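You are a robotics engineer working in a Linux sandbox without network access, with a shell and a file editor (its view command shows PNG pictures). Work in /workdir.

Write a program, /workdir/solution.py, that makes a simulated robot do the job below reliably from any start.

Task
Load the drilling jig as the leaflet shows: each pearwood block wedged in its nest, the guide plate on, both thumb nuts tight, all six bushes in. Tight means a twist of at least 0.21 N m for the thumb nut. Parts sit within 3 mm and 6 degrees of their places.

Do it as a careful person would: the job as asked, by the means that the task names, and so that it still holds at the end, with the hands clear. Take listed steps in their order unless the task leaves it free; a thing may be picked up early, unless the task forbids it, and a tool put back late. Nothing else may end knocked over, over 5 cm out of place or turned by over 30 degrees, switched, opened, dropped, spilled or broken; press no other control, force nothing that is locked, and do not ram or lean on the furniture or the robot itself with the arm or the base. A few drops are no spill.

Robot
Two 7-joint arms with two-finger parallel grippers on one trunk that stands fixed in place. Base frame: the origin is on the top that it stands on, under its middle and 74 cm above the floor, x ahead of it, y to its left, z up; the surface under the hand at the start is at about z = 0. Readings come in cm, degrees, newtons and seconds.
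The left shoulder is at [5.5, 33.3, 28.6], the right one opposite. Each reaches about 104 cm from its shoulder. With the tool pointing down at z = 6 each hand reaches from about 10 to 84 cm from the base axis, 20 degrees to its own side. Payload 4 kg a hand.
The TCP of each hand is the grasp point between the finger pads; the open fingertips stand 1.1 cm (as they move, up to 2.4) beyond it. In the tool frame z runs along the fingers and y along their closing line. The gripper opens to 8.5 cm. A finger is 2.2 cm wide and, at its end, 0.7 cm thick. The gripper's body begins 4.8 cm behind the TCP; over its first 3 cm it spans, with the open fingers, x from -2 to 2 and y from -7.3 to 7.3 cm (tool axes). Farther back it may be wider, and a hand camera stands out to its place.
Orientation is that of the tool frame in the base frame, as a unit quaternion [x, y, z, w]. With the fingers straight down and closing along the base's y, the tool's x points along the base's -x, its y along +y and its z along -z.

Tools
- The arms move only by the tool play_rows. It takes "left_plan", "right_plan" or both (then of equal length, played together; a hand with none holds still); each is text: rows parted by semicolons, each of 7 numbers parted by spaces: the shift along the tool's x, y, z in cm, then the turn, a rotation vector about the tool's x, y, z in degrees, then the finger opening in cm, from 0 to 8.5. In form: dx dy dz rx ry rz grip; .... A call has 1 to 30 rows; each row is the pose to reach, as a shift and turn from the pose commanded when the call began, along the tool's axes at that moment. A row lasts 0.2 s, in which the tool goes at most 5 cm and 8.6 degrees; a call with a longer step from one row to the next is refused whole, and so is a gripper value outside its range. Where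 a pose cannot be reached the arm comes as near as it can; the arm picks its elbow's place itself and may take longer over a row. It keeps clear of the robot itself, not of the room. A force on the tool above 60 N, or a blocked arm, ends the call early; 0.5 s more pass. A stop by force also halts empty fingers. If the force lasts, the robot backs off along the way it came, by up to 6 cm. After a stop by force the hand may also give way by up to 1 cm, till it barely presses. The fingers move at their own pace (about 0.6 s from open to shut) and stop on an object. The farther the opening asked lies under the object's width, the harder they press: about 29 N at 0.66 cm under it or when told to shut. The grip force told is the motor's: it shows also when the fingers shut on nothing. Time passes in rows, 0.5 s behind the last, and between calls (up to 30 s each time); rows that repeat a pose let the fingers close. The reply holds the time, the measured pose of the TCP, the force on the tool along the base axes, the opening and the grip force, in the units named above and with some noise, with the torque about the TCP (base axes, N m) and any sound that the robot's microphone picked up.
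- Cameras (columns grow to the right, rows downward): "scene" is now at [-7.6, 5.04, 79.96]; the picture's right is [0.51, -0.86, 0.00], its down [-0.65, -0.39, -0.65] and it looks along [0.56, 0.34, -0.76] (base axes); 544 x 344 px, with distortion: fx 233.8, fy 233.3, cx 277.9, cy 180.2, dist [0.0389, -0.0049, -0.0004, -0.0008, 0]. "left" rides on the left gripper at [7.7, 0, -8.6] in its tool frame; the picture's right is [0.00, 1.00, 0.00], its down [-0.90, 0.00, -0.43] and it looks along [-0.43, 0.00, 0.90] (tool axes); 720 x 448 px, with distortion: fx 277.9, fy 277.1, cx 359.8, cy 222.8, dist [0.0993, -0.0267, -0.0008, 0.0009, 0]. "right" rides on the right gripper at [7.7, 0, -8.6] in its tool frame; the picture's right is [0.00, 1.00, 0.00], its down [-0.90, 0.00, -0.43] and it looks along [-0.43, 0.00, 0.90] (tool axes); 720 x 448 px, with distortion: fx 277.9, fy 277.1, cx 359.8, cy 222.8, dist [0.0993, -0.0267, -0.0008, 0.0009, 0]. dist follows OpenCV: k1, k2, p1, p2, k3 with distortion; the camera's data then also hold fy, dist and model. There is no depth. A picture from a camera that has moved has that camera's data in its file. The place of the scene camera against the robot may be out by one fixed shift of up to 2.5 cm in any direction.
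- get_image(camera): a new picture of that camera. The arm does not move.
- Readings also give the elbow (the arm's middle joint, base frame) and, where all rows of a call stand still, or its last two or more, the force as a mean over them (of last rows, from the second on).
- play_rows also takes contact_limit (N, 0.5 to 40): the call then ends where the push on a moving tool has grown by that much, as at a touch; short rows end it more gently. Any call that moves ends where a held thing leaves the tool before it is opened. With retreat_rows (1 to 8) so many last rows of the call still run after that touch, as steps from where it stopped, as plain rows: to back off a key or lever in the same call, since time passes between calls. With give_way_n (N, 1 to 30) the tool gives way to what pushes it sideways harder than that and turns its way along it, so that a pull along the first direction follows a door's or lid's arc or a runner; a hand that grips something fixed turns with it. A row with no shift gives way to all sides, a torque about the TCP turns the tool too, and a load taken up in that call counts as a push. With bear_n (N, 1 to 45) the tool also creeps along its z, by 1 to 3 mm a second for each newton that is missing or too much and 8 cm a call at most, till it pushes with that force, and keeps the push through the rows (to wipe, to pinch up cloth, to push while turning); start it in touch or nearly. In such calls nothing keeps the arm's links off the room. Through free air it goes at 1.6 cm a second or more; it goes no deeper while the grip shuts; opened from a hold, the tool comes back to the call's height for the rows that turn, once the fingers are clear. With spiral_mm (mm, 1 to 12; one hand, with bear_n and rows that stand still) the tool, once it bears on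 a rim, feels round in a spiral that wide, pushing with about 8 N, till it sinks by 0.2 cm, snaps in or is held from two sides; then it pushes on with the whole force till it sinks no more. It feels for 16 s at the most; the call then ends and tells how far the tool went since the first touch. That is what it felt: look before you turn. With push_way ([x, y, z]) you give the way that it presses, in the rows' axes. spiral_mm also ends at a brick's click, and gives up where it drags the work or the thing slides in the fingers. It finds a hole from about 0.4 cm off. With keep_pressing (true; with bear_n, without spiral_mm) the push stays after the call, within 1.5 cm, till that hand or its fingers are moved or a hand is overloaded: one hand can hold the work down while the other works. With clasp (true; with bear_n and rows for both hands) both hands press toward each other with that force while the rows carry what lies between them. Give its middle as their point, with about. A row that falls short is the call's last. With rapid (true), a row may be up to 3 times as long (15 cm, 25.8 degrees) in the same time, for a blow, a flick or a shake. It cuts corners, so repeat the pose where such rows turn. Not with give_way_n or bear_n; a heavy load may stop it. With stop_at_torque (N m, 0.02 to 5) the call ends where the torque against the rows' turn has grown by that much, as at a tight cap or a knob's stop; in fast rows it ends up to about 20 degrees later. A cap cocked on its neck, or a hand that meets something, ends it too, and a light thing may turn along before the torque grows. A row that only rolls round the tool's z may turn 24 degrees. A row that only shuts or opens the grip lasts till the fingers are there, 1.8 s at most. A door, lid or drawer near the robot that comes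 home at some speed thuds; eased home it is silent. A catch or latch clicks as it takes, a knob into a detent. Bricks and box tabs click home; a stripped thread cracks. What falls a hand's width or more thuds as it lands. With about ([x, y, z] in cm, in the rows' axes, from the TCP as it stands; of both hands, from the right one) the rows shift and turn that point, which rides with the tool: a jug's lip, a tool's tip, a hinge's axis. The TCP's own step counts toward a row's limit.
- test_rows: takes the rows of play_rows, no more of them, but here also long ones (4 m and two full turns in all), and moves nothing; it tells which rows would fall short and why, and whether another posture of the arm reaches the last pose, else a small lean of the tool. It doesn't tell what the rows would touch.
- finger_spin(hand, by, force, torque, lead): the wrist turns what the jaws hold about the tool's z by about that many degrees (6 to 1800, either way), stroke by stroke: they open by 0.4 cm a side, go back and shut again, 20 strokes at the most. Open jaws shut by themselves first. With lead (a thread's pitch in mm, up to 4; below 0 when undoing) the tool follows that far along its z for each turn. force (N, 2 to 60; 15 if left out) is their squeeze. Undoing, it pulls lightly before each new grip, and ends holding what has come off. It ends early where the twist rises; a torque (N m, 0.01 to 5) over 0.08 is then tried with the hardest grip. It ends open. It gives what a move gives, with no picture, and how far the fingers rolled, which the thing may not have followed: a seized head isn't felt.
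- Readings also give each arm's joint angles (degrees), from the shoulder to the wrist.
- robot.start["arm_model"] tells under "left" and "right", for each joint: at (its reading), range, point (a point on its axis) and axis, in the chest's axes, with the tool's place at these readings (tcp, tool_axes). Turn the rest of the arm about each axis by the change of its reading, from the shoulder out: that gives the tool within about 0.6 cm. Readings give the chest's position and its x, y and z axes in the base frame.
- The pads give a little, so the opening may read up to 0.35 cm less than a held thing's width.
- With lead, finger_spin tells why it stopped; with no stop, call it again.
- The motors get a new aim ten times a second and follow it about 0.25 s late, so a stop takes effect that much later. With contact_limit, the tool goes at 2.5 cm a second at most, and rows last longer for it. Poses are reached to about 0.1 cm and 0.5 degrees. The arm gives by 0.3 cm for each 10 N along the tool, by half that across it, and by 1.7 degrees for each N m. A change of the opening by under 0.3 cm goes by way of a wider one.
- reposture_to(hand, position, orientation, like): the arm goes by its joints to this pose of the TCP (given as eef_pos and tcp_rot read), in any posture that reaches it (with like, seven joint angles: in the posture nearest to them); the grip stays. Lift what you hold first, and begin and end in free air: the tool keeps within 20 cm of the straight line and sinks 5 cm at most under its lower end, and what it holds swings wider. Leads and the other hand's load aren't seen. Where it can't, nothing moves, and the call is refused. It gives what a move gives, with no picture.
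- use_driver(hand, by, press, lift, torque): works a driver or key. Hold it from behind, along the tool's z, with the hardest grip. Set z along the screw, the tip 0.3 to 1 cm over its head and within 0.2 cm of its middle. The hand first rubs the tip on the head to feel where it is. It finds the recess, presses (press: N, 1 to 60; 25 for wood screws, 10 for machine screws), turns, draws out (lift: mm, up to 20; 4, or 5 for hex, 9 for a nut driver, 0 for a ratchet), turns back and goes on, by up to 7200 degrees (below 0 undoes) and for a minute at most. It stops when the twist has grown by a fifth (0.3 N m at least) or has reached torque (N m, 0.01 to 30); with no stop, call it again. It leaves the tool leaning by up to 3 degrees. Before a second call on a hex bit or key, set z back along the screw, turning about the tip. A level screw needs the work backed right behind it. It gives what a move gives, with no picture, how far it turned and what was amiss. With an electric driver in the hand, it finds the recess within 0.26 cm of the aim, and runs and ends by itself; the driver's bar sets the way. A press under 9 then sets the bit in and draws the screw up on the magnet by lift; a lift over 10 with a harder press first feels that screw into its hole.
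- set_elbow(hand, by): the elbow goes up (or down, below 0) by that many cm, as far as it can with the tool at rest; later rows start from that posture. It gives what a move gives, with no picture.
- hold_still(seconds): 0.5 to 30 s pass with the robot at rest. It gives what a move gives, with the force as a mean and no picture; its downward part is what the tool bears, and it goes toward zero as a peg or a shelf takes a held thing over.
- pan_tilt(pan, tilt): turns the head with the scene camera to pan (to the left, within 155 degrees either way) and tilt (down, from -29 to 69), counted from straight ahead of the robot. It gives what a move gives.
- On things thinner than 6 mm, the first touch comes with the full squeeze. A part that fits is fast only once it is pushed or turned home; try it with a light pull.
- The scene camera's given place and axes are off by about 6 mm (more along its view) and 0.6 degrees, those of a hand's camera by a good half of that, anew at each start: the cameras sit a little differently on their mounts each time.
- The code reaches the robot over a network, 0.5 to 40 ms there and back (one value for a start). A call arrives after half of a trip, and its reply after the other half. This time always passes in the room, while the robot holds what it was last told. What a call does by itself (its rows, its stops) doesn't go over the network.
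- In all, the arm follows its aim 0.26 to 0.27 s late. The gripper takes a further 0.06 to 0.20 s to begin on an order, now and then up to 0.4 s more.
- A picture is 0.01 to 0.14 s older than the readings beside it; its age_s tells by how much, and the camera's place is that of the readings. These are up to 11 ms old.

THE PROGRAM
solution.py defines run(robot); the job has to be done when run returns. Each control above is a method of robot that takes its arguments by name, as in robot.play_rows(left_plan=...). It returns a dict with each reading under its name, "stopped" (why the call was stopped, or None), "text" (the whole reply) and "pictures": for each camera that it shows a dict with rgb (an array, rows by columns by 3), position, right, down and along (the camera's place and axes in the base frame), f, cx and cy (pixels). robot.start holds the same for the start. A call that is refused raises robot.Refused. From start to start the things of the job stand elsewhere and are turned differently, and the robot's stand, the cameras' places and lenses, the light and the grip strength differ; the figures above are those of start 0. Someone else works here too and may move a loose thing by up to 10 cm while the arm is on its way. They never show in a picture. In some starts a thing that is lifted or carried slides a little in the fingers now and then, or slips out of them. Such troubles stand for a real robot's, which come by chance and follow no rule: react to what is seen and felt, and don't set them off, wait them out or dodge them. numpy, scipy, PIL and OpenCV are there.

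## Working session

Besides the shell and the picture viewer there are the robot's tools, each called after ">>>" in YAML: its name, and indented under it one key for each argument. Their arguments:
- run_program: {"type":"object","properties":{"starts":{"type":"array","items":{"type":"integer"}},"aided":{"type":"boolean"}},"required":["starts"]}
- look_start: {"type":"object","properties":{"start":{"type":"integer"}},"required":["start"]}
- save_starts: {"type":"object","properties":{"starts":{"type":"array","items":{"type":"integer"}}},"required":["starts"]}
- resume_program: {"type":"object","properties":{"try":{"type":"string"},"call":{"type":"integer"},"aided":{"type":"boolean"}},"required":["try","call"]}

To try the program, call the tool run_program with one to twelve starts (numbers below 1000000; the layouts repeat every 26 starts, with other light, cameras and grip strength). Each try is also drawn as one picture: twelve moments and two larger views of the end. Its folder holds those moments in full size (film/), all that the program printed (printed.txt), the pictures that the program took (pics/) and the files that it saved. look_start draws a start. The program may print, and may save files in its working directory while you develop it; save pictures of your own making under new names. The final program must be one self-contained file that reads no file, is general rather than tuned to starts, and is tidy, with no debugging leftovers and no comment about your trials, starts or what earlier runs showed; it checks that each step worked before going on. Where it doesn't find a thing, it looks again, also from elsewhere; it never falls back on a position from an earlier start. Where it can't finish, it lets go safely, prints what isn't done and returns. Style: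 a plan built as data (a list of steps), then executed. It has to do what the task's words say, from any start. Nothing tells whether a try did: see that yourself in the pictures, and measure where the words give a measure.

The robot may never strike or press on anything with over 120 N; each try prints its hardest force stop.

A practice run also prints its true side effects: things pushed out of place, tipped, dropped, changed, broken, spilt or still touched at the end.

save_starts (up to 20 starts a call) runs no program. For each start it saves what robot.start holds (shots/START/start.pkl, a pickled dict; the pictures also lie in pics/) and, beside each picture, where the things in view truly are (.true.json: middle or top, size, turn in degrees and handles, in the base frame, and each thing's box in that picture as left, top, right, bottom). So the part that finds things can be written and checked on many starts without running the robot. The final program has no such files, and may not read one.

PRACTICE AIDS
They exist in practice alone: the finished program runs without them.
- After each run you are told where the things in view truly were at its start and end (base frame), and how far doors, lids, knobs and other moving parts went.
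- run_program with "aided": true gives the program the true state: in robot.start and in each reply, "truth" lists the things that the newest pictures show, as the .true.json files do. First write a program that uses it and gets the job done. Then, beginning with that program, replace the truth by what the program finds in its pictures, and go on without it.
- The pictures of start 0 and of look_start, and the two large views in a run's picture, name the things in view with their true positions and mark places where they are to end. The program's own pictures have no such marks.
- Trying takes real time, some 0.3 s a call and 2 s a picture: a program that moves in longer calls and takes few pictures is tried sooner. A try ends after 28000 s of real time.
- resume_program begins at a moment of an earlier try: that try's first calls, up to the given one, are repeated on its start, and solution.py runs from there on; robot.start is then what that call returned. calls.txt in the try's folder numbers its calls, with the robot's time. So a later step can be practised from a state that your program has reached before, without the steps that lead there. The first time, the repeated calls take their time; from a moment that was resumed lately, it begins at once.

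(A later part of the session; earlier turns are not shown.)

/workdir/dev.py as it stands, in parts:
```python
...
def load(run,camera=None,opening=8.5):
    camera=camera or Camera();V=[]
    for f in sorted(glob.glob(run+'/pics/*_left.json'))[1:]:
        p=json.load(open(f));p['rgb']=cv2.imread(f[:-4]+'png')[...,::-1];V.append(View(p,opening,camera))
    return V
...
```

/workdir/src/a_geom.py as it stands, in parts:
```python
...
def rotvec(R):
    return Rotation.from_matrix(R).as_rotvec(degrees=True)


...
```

```bash
cd /workdir; python3 - <<'E'
from dev import *
L,H,S=pickle.load(open('/workdir/runs/011_start8/rec.pkl','rb'))
def show(a,b):
    for i in range(a,b):
        n,kw,r=L[i]
        if n!='play_rows': print(i,n);continue
        rows=kw['left_plan'].split(';');last=np.array(rows[-1].split(),float)
        R=Rotation.from_quat(r['left_tcp_rot']).as_matrix()
        print(i,len(rows),'cmd',(R@last[:3]).round(2),(R@last[3:6]).round(2),'->',r['left_eef_pos'],rotvec(R@np.round(R).T).round(2),r['left_contact_force'],'%.1f'%r['clock'],kw.get('contact_limit',''))
show(132,150);print();show(183,196);print();show(228,243)
E
```

```text
132 20 cmd [-23.64   0.8   -0.03] [   0.      0.31 -159.28] -> [33.17, 54.54, 15.35] [0.34 0.   0.11] [-0.5, 0.1, -0.9] 198.1 
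133 12 cmd [-0.03 -0.07 -5.76] [-0.34  0.   -0.13] -> [33.1, 54.46, 9.55] [ 0.23  0.11 -0.34] [0.6, -0.9, 0.1] 201.0 8
134 get_image
135 2 cmd [-0.37  0.03 -1.03] [-0.17 -0.04  0.33] -> [32.73, 54.51, 8.48] [-0.46 -0.23  0.23] [0.1, -0.2, -0.9] 202.0 
136 1 cmd [-0.03 -0.02  0.01] [ 0.46  0.23 -0.25] -> [32.73, 54.54, 8.49] [0.23 0.23 0.  ] [0.6, 0.9, 0.1] 202.8 
137 1 cmd [-0.03 -0.05  0.  ] [-0.23 -0.23 -0.02] -> [32.74, 54.55, 8.54] [0.11 0.23 0.  ] [-0.3, -0.7, -0.3] 203.6 
138 1 cmd [-0.04 -0.06 -0.05] [-0.11 -0.23 -0.02] -> [32.69, 54.44, 8.55] [-0.23 -0.23  0.  ] [0.7, 0.2, 0.2] 204.3 
139 1 cmd [ 0.01  0.05 -0.06] [ 0.23  0.23 -0.02] -> [32.65, 54.47, 8.41] [-0.23 -0.23  0.  ] [0.1, 0.5, 0.0] 205.1 
140 1 cmd [0.05 0.02 0.08] [ 0.23  0.23 -0.02] -> [32.79, 54.48, 8.51] [0.11 0.23 0.  ] [0.4, 0.1, 0.2] 205.8 
141 8 cmd [-0.09  0.01 -1.82] [-0.12 -0.23 -0.02] -> [32.63, 54.53, 6.89] [0.11 0.23 0.  ] [0.1, 0.2, -0.1] 208.1 3
142 4 cmd [0. 0. 0.] [0. 0. 0.] -> [32.64, 54.53, 6.88] [0.11 0.23 0.  ] [-1.2, -0.6, 5.4] 209.4 
143 1 cmd [ 0.   -0.    0.09] [0. 0. 0.] -> [32.68, 54.49, 6.87] [0.11 0.34 0.  ] [-1.5, 0.1, 1.9] 210.1 
144 8 cmd [ 0.75 -0.    0.  ] [0. 0. 0.] -> [33.12, 54.43, 6.9] [0.11 0.23 0.  ] [-0.6, 0.2, 0.5] 212.2 5
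145 1 cmd [0. 0. 0.] [0. 0. 0.] -> [33.1, 54.44, 6.78] [0.11 0.23 0.  ] [0.6, 0.3, -0.1] 213.7 
146 4 cmd [ 0. -0.  2.] [0. 0. 0.] -> [33.1, 54.5, 8.72] [0.11 0.23 0.  ] [-0.2, 0.2, -0.2] 215.0 
147 1 cmd [-0.    0.    0.92] [0. 0. 0.] -> [33.11, 54.49, 9.7] [0.11 0.23 0.  ] [-0.8, -0.3, -0.5] 215.8 
148 test_rows
149 1 cmd [ 0. -0.  1.] [0. 0. 0.] -> [33.03, 54.47, 10.65] [0.11 0.23 0.  ] [-0.2, -0.3, -0.2] 216.6 

183 4 cmd [ 0.33  0.15 -1.89] [-0.11  0.11 -0.13] -> [33.22, 49.26, 9.42] [-0.34  0.11 -0.34] [0.2, -0.7, -1.2] 256.1 8
184 get_image
185 2 cmd [-0.6  -0.09 -1.09] [ 0.39 -0.14  0.38] -> [32.64, 49.24, 8.25] [ 0.   -0.11  0.23] [0.8, -0.6, -0.3] 257.1 
186 1 cmd [-0.04 -0.05  0.04] [ 0.    0.11 -0.24] -> [32.66, 49.09, 8.24] [ 0.11 -0.11  0.11] [0.4, -0.4, -0.1] 257.8 
187 1 cmd [-0.06  0.1   0.05] [-0.11  0.11 -0.13] -> [32.6, 49.24, 8.36] [ 0.   -0.11 -0.46] [-1.2, -0.7, -0.8] 258.6 
188 1 cmd [-0.   -0.05 -0.07] [0.   0.11 0.44] -> [32.6, 49.23, 8.26] [0.34 0.46 0.11] [-0.4, 0.2, -0.7] 259.3 
189 1 cmd [-0.01 -0.04  0.03] [-0.34 -0.46 -0.13] -> [32.62, 49.22, 8.37] [-0.11 -0.34  0.11] [-0.1, -0.7, 0.3] 260.0 
190 1 cmd [-0.03 -0.03 -0.08] [ 0.11  0.34 -0.13] -> [32.57, 49.16, 8.35] [-0.23  0.34  0.  ] [0.1, -0.6, 0.8] 260.9 
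191 8 cmd [ 0.04  0.03 -1.86] [ 0.23 -0.34 -0.01] -> [32.57, 49.16, 6.7] [-0.11 -0.11  0.  ] [-0.6, 0.5, 1.1] 263.1 3
192 4 cmd [0. 0. 0.] [0. 0. 0.] -> [32.6, 49.17, 6.68] [ 0.   -0.11  0.11] [-0.3, 0.1, 2.5] 264.4 
193 1 cmd [-0.    0.    0.09] [0. 0. 0.] -> [32.59, 49.18, 6.7] [-0.11 -0.23  0.  ] [0.2, 0.9, 0.3] 265.2 
194 8 cmd [ 0.75  0.   -0.  ] [0. 0. 0.] -> [33.0, 49.22, 6.73] [-0.11 -0.11  0.11] [-1.1, 0.2, 0.8] 267.3 5
195 1 cmd [0. 0. 0.] [0. 0. 0.] -> [32.98, 49.2, 6.59] [-0.11 -0.11  0.11] [0.4, -0.3, 0.1] 268.4 

228 5 cmd [0.  0.  2.5] [0. 0. 0.] -> [36.52, 96.28, 6.25] [10.07  0.    1.46] [-1.1, 0.4, -0.5] 304.8 10
229 2 cmd [0.01 0.   4.84] [0. 0. 0.] -> [36.46, 96.32, 11.1] [10.06  0.16  1.54] [0.8, 0.3, -1.1] 305.9 
230 17 cmd [-53.43   4.22  -0.15] [  0.27   0.24 -91.56] -> [33.8, 42.74, 11.05] [  0.11 -10.21  -0.23] [0.1, 0.1, 0.3] 309.8 
231 3 cmd [ 0.08  0.05 -1.47] [-0.13  0.21  0.2 ] -> [33.9, 42.88, 9.51] [  0.11 -10.1   -0.23] [-0.1, 0.0, -1.1] 310.9 8
232 get_image
233 2 cmd [-0.44 -0.08 -1.01] [-0.1   0.14  0.18] -> [33.37, 42.76, 8.5] [-0.23 -9.87  0.34] [0.1, -0.6, -0.1] 312.0 
234 1 cmd [ 0.06  0.03 -0.02] [ 0.26 -0.13 -0.34] -> [33.43, 42.85, 8.42] [  0.11 -10.21  -0.23] [-0.4, 0.0, -0.4] 312.7 
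235 1 cmd [ 0.01 -0.06  0.06] [-0.13  0.21  0.2 ] -> [33.52, 42.75, 8.54] [ 0.   -9.63 -0.23] [-1.1, -0.6, -0.2] 313.5 
236 1 cmd [-0.09  0.03 -0.06] [-0.02 -0.37  0.21] -> [33.39, 42.77, 8.39] [-0.23 -9.98  0.34] [0.6, 0.3, -0.3] 314.2 
237 1 cmd [0.04 0.01 0.09] [ 0.26 -0.01 -0.34] -> [33.44, 42.84, 8.44] [  0.34 -10.44  -0.23] [-0.5, -0.1, 0.1] 314.9 
238 1 cmd [-0.   -0.05  0.04] [-0.36  0.44  0.19] -> [33.55, 42.75, 8.56] [ 0.   -9.52 -0.23] [1.1, 0.2, -0.2] 315.7 
239 8 cmd [-0.1   0.03 -1.88] [-0.02 -0.48  0.21] -> [33.41, 42.76, 7.91] [ 0.   -9.98  0.23] [-1.0, 3.9, -1.1] 317.0 3
240 4 cmd [0. 0. 0.] [0. 0. 0.] -> [33.43, 42.82, 6.85] [-0.69 -9.76  0.92] [-0.7, 1.4, 1.2] 320.1 
241 4 cmd [0. 0. 0.] [0. 0. 0.] -> [33.43, 42.82, 6.84] [-0.57 -9.76  0.92] [0.0, -0.7, 2.9] 321.4 
242 1 cmd [-0.    0.    0.09] [0. 0. 0.] -> [33.43, 42.82, 6.85] [-0.69 -9.76  0.92] [-0.2, -0.1, 0.2] 322.1 
```

```bash
cd /workdir; ls; ls src runs; wc -l src/*.py; cat mk.sh; cat src/a_geom.py src/b_models.py
```

```text
base.py
dev.py
ex1.py
ex2.py
ex3.py
ex4.py
ex5.py
ex6.py
grid.py
mk.sh
patch.py
pics
runs
shots
solution.py
src
start0
sub.py
t1.py
t10.py
t11.py
t2.py
t3.py
t4.py
t5.py
t6.py
t7.py
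t8.py
t9.py
tab.py
tri0.py
v
runs:
002_start1
004_start8
005_start8
006_start8
007_start23
008_start23
009_start0
010_start0
010_start1
010_start11
010_start12
010_start13
010_start15
010_start19
010_start2
010_start24
010_start8
011_start8

src:
a_geom.py
b_models.py
c_fit.py
d_find.py
e_arm.py
f_bench.py
g_grasp.py
h_hand.py
i_job.py
  203 src/a_geom.py
  180 src/b_models.py
  185 src/c_fit.py
  256 src/d_find.py
  149 src/e_arm.py
  158 src/f_bench.py
  152 src/g_grasp.py
  235 src/h_hand.py
  278 src/i_job.py
 1796 total
cd /workdir; cat src/[a-z]_*.py ${1-patch.py} > solution.py; python3 -c "import solution"
import itertools
from dataclasses import dataclass
from functools import cached_property, lru_cache

import cv2
import numpy as np
from scipy import fft, ndimage
from scipy.spatial.transform import Rotation

# ---------------------------------------------------------------- geometry

EX, EY, EZ = np.eye(3)


def unit(v):
    return v / np.maximum(np.linalg.norm(v, axis=-1, keepdims=True), 1e-9)


def turn(axis, degrees):
    return cv2.Rodrigues(unit(np.asarray(axis, float)) * np.radians(degrees))[0]


def rotvec(R):
    return Rotation.from_matrix(R).as_rotvec(degrees=True)


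def pose(R=np.eye(3), t=(0, 0, 0)):
    T = np.eye(4)
    T[:3, :3], T[:3, 3] = R, t
    return T


def inverse(T):
    return pose(T[:3, :3].T, -T[:3, :3].T @ T[:3, 3])


def carry(T, points):
    return np.asarray(points, float) @ T[:3, :3].T + T[:3, 3]


def shifted(T, by):
    return pose(T[:3, :3], T[:3, 3] + by)


def raised(T, by):
    return shifted(T, by * EZ)


def nudged(T, step):
    """T shifted by step[:3] and turned about its own origin by step[3:] (radians)."""
    return pose(cv2.Rodrigues(np.array(step[3:6]))[0] @ T[:3, :3], T[:3, 3] + step[:3])


def angle(a, b):
    return np.degrees(np.arccos(np.clip(unit(a) @ unit(b), -1, 1)))


def bearing(v):
    return np.degrees(np.arctan2(v[1], v[0]))


def apart(A, B):
    """The distance and the angle between two poses."""
    return np.linalg.norm(A[:3, 3] - B[:3, 3]), np.linalg.norm(rotvec(A[:3, :3].T @ B[:3, :3]))


def wrap(degrees, period=360):
    return (degrees + period / 2) % period - period / 2


def swing(a, b):
    """The smallest turn that takes direction a to direction b."""
    axis = np.cross(a, b)
    if np.linalg.norm(axis) < 1e-9:
        axis = np.cross(a, EX if abs(a[0]) < 0.9 else EY)
    return turn(axis, angle(a, b))


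def rectangle(x0, x1, y0, y1, z):
    return np.array([(x0, y0, z), (x1, y0, z), (x1, y1, z), (x0, y1, z)], float)


class Shape:
    """A solid made of boxes and upright cylinders, with the edges that a camera sees on it."""

    def __init__(self, spacing=0.3):
        self.spacing = spacing
        self.boxes, self.rods = np.zeros((0, 6)), np.zeros((0, 5))
        self.points, self.tangents = np.zeros((0, 3)), np.zeros((0, 3))
        self.skin = np.zeros((0, 3))

    def add_edge(self, points, tangents):
        self.points = np.vstack([self.points, points])
        self.tangents = np.vstack([self.tangents, tangents])

    def line(self, a, b):
        n = max(1, round(np.linalg.norm(b - a) / self.spacing))
        self.add_edge(a + np.outer((np.arange(n) + 0.5) / n, b - a), np.tile(unit(b - a), (n, 1)))

    def loft(self, *loops):
        """Edges round each loop of corners, and from each loop to the next."""
        for loop in loops:
            for a, b in zip(loop, np.roll(loop, 1, axis=0)):
                self.line(a, b)
        for lower, upper in zip(loops, loops[1:]):
            for a, b in zip(lower, upper):
                self.line(a, b)

    def ring(self, x, y, z, radius):
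        n = max(8, round(2 * np.pi * radius / self.spacing))
        a = np.arange(n) * 2 * np.pi / n
        self.add_edge(np.c_[x + radius * np.cos(a), y + radius * np.sin(a), np.full(n, z)],
                      np.c_[-np.sin(a), np.cos(a), np.zeros(n)])

    def box(self, x0, x1, y0, y1, z0, z1, edges=True):
        low, high = np.sort([(x0, y0, z0), (x1, y1, z1)], axis=0)
        self.boxes = np.vstack([self.boxes, np.r_[(low + high) / 2, (high - low) / 2]])
        if edges:
            self.loft(rectangle(x0, x1, y0, y1, z0), rectangle(x0, x1, y0, y1, z1))

    def rod(self, x, y, radius, z0, z1, rims=(True, True)):
        self.rods = np.vstack([self.rods, (x, y, (z0 + z1) / 2, radius, (z1 - z0) / 2)])
        for z, shown in zip((z0, z1), rims):
            if shown:
                self.ring(x, y, z, radius)

    def finish(self, gap=0.35):
        """Covers the surface with points, for clearance checks."""
        def steps(half):
            return np.linspace(-half, half, int(2 * half / gap) + 2)
        skin = []
        for box in self.boxes:
            grid = np.stack(np.meshgrid(*map(steps, box[3:])), -1).reshape(-1, 3)
            skin.append(box[:3] + grid[(np.abs(grid) > box[3:] - 1e-6).any(axis=1)])
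        for x, y, z, radius, half in self.rods:
            for r in np.linspace(radius, 0, int(radius / gap) + 2):
                a, h = np.meshgrid(np.linspace(0, 2 * np.pi, int(7 * r / gap) + 4, endpoint=False),
                                   steps(half) if r == radius else (-half, half))
                skin.append(np.c_[x + r * np.cos(a.ravel()), y + r * np.sin(a.ravel()), z + h.ravel()])
        self.skin = np.vstack(skin)
        self.radius = np.linalg.norm(self.skin, axis=1).max()
        return self

    @cached_property
    def corners(self):
        """For each box and cylinder, points whose hull it is."""
        cube = np.array(list(itertools.product((-1, 1), repeat=3)))
        drum = np.array([turn(EZ, yaw)[:, 0] + (0, 0, z) for yaw in range(0, 360, 20) for z in (-1, 1)])
        return ([box[:3] + cube * box[3:] for box in self.boxes]
                + [rod[:3] + drum * rod[[3, 3, 4]] for rod in self.rods])

    def depth(self, R):
        """How far the solid reaches below its origin when it is turned by R."""
        return -(self.skin @ R[2]).min()

    def outline(self, eye):
        """Edge points and their tangents, with the cylinders' limbs as seen from eye."""
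        points, tangents = [self.points], [self.tangents]
        for x, y, z, radius, half in self.rods:
            away = np.hypot(eye[0] - x, eye[1] - y)
            if away > radius:
                n = max(1, round(2 * half / self.spacing))
                heights = z + half * ((2 * np.arange(n) + 1) / n - 1)
                for side in (-1, 1):
                    a = np.arctan2(eye[1] - y, eye[0] - x) + side * np.arccos(radius / away)
                    points.append(np.c_[np.full(n, x + radius * np.cos(a)), np.full(n, y + radius * np.sin(a)), heights])
                    tangents.append(np.tile(EZ, (n, 1)))
        return np.vstack(points), np.vstack(tangents)

    def hides(self, points, eye, grow):
        """Which of the points the solid, grown by so much, hides from eye."""
        ray = eye - points
        ray = np.where(np.abs(ray) < 1e-9, 1e-9, ray)[:, None]
        hidden = np.zeros(len(points), bool)
        if len(self.boxes):
            middle = (self.boxes[:, :3] - points[:, None]) / ray
            half = (self.boxes[:, 3:] + grow) / np.abs(ray)
            hidden |= (np.maximum((middle - half).max(2), 0) < np.minimum((middle + half).min(2), 1)).any(1)
        if len(self.rods):
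            to = self.rods[:, :3] - points[:, None]
            length = (ray[..., :2] ** 2).sum(2)
            middle = (to[..., :2] * ray[..., :2]).sum(2) / length
            square = middle ** 2 - ((to[..., :2] ** 2).sum(2) - (self.rods[:, 3] + grow) ** 2) / length
            half = np.sqrt(np.maximum(square, 0))
            level, rise = to[..., 2] / ray[..., 2], (self.rods[:, 4] + grow) / np.abs(ray[..., 2])
            enter = np.maximum(np.maximum(middle - half, level - rise), 0)
            hidden |= (enter < np.minimum(np.minimum(middle + half, level + rise), 1)).any(1)
        return hidden

    def distance(self, points):
        """Signed distance of each point from the solid."""
        def gap(q):
            return np.sqrt((np.maximum(q, 0) ** 2).sum(2)) + np.minimum(q.max(2), 0)
        best = np.full(len(points), np.inf)
        if len(self.boxes):
            best = gap(np.abs(points[:, None] - self.boxes[:, :3]) - self.boxes[:, 3:]).min(1)
        if len(self.rods):
            to = points[:, None] - self.rods[:, :3]
            q = np.stack([np.hypot(to[..., 0], to[..., 1]), np.abs(to[..., 2])], 2) - self.rods[:, 3:]
            best = np.minimum(best, gap(q).min(1))
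        return best


# ---------------------------------------------------------------- the kit and the hand (cm)

# The jig's frame lies on the bench midway between the studs; x points away from the label.
STUD_Y, SHOULDER_Z, STUD_TOP = 14.0, 6.05, 8.1
POCKET_X = (-3.98, 1.57)
NESTS = ((8.5, 1.35, 1.2, 2.4), (3.2, 2.3, 3.1, 4.3),
         (-3.2, 2.3, 3.1, 4.3), (-8.5, 1.35, 1.2, 2.4))    # y, half width, floor, rim
SMALL_HOLES, LARGE_HOLES = (4.45, 1.95, -1.95, -4.45), (8.5, -8.5)


def jig_shape():
    s = Shape(0.5)
    s.box(-5.9, 3.4, -16.5, 16.5, 0, 0.8, edges=False)
    s.loft(rectangle(-5.9, 3.4, -16.5, 16.5, 0.8))
    x0, x1 = POCKET_X
    for y, half, floor, rim in NESTS:
        outer = (-4.72, 2.33, y - half - 0.68, y + half + 0.68)
        s.box(*outer, 0.7, floor, edges=False)
        s.box(outer[0], x0, *outer[2:], 0.7, rim, edges=False)
        s.box(x1, outer[1], *outer[2:], 0.7, rim, edges=False)
        s.box(*outer[:3], y - half, 0.7, rim, edges=False)
        s.box(*outer[:2], y + half, outer[3], 0.7, rim, edges=False)
        s.loft(rectangle(*outer, 0.8), rectangle(*outer, rim))
        s.loft(rectangle(x0, x1, y - half, y + half, rim))
    for y in (STUD_Y, -STUD_Y):
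        s.rod(0, y, 0.9, 0.8, SHOULDER_Z, rims=(False, True))
        s.rod(0, y, 0.4, SHOULDER_Z, STUD_TOP, rims=(False, False))
    return s.finish()


def plate_shape():
    s = Shape(0.3)
    s.box(-1.9, 1.9, -15.8, 15.8, -0.5, 0.5)
    for holes, radius in ((SMALL_HOLES, 0.53), (LARGE_HOLES, 1.13), ((STUD_Y, -STUD_Y), 0.48)):
        for y in holes:
            s.ring(0, y, 0.5, radius)
    return s.finish()


def board_shape(length, width, height, pegs=()):
    s = Shape(0.4)
    s.box(-length / 2, length / 2, -width / 2, width / 2, 0, height, edges=False)
    s.loft(rectangle(-length / 2, length / 2, -width / 2, width / 2, height))
    for x, y in pegs:
        s.rod(x, y, 0.8, height, height + 0.45, rims=(False, False))
        s.rod(x, y, 0.35, height, height + 1.4, rims=(False, False))
    return s.finish()


def stand_shape():
    """The plate's rest, about the middle of the plate that lies on it."""
    s = Shape()
    s.box(-0.8, 0.8, -11, 11, -1.7, -1.2, edges=False)
    for y in (-11, 11):
        s.box(-2.7, 2.7, y - 0.7, y + 0.7, -1.7, -0.5, edges=False)
    return s.finish()


def leaflet_shape():
    """An easel about the middle of its front edge; x points to its back."""
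    s = Shape(0.8)
    for z in np.arange(0, 26.5, 1.5):
        s.box((z + 1.5) * 0.57, z * 0.57 + 2.5, -20.8, 20.8, z, z + 1.5, edges=False)
    s.box(0.3, 19.3, -20.8, 20.8, 0, 0.1, edges=False)
    s.line(np.array([0, -21, 0.1]), np.array([0, 21, 0.1]))
    for y in (-21, 21):
        s.line(np.array([0, y, 0.1]), np.array([19.3, y, 0.1]))
        s.line(np.array([0, y, 0.1]), np.array([15.1, y, 26.5]))
    return s.finish(0.5)


def headed_shape(head, head_height, shank, shank_height, bore):
    """A bush or a nut about its middle, with z toward the head."""
    s = Shape(0.2)
    top = (head_height + shank_height) / 2
    s.rod(0, 0, head, top - head_height, top)
    s.rod(0, 0, shank, -top, top - head_height, rims=(True, False))
    s.ring(0, 0, top, bore)
    s.ring(0, 0, -top, bore)
    return s.finish()


def block_shape():
    s = Shape(0.3)
    s.box(-2.25, 2.25, -2.25, 2.25, -1.3, 1.3)
    return s.finish()


def wedge_shape():
    """The wedge about its middle: x across its thickness, z toward its head."""
    s = Shape(0.2)
    s.box(-0.5, 0.5, -1.2, 1.2, -1.5, 2.0, edges=False)
    s.box(-0.3, 0.3, -1.2, 1.2, -2.0, -1.4, edges=False)
    s.loft(rectangle(-0.3, 0.3, -1.2, 1.2, -2.0), rectangle(-0.5, 0.5, -1.2, 1.2, -1.5),
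           rectangle(-0.5, 0.5, -1.2, 1.2, 2.0))
    return s.finish()


def foot_shape():
    s = Shape()
    s.rod(0, 0, 5.4, 0, 8, rims=(False, False))
    return s.finish(1.0)


SHAPES = {
    'jig': jig_shape(), 'plate': plate_shape(), 'block': block_shape(), 'wedge': wedge_shape(),
    'small bush': headed_shape(0.8, 1.2, 0.5, 1.0, 0.25),
    'large bush': headed_shape(1.5, 1.2, 1.1, 1.0, 0.9),
    'nut': headed_shape(1.4, 1.0, 0.9, 0.5, 0.45),
    'nut board': board_shape(19, 10, 1.8, pegs=((7.1, 2.5), (7.1, -2.5))),
    'slot board': board_shape(8.8, 8.2, 1.8), 'stand': stand_shape(), 'leaflet': leaflet_shape(), 'foot': foot_shape(),
}
KIT = {'block': 4, 'wedge': 4, 'nut': 2, 'large bush': 2, 'small bush': 4}
ROUND = ('nut', 'small bush', 'large bush')

AXES = [sign * axis for axis in (EZ, EX, EY) for sign in (1, -1)]
ROUND_RESTS = [EZ, -EZ] + [turn(EZ, yaw)[:, 0] for yaw in range(0, 360, 5)]
RESTS = {'block': AXES, 'wedge': AXES, 'plate': AXES[:2],    # which of a part's directions may point up at rest
         'nut': ROUND_RESTS, 'small bush': ROUND_RESTS, 'large bush': ROUND_RESTS}


def fingertip(opening):
    """How far the fingertips stand beyond the TCP."""
    return np.sqrt(5.71 ** 2 - (opening / 2 - 0.5) ** 2) - 3.28


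def hand_shape(opening, with_camera=True):
    s = Shape()
    tip, gap = fingertip(opening), opening / 2
    for side in (-1, 1):
        for half, y0, y1, z0, z1 in ((1.1, gap, gap + 0.7, tip - 3.8, tip),
                                     (0.8, gap + 0.7, gap + 1.3, tip - 3.8, tip - 0.55),
                                     (1.4, gap, gap + 1.9, tip - 4.4, tip - 3.7),
                                     (1.5, gap, gap + 3.3, tip - 5.6, tip - 4.3),
                                     (1.9, max(gap - 2.6, 0), max(gap + 3.3, 4.8), -7, tip - 5.6),
                                     (1.9, 0, max(gap + 3.3, 6.5), -9.4, -4.9)):
            s.box(-half, half, side * y0, side * y1, z0, z1, edges=False)
    if with_camera:
        s.box(-5.4, 3.8, -3.8, 3.8, -14, -8.4, edges=False)
        s.box(3.8, 10.1, -1.5, 1.5, -14, -8.4, edges=False)
        s.box(-4.7, 8.5, -4.7, 4.7, -32, -13, edges=False)
    return s


@lru_cache(maxsize=None)
def hand_skin(opening):
    """Points on the hand, in the tool's frame: the farther from the fingertips, the coarser and the farther out."""
    skins = []
    for box in hand_shape(opening).boxes:
        back = fingertip(opening) - box[2] - box[5]
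        piece = Shape()
        piece.boxes = (box + np.r_[0, 0, 0, 1, 1, 1] * 0.04 * max(back - 1, 0))[None]
        skins.append(piece.finish(0.3 + 0.1 * back).skin)
    return np.vstack(skins)


MOUNT = pose(turn(EY, -25.5) @ turn(EZ, 90), (7.7, 0, -8.68))    # the camera in the tool's frame


class Thing:
    def __init__(self, kind, T, shape=None):
        self.kind, self.T, self.shape = kind, T, shape or SHAPES[kind]
        self.score, self.seen = 0.0, 0    # how well, and at how many edge points, the pictures bear it out
        self.tries, self.place = 0, None

    @property
    def at(self):
        return self.T[:3, 3]

    def skin(self):
        return carry(self.T, self.shape.skin)

    def distance(self, points):
        return self.shape.distance(carry(inverse(self.T), points))

    def hides(self, points, eye, grow):
        back = inverse(self.T)
        return self.shape.hides(carry(back, points), carry(back, eye), grow)
```

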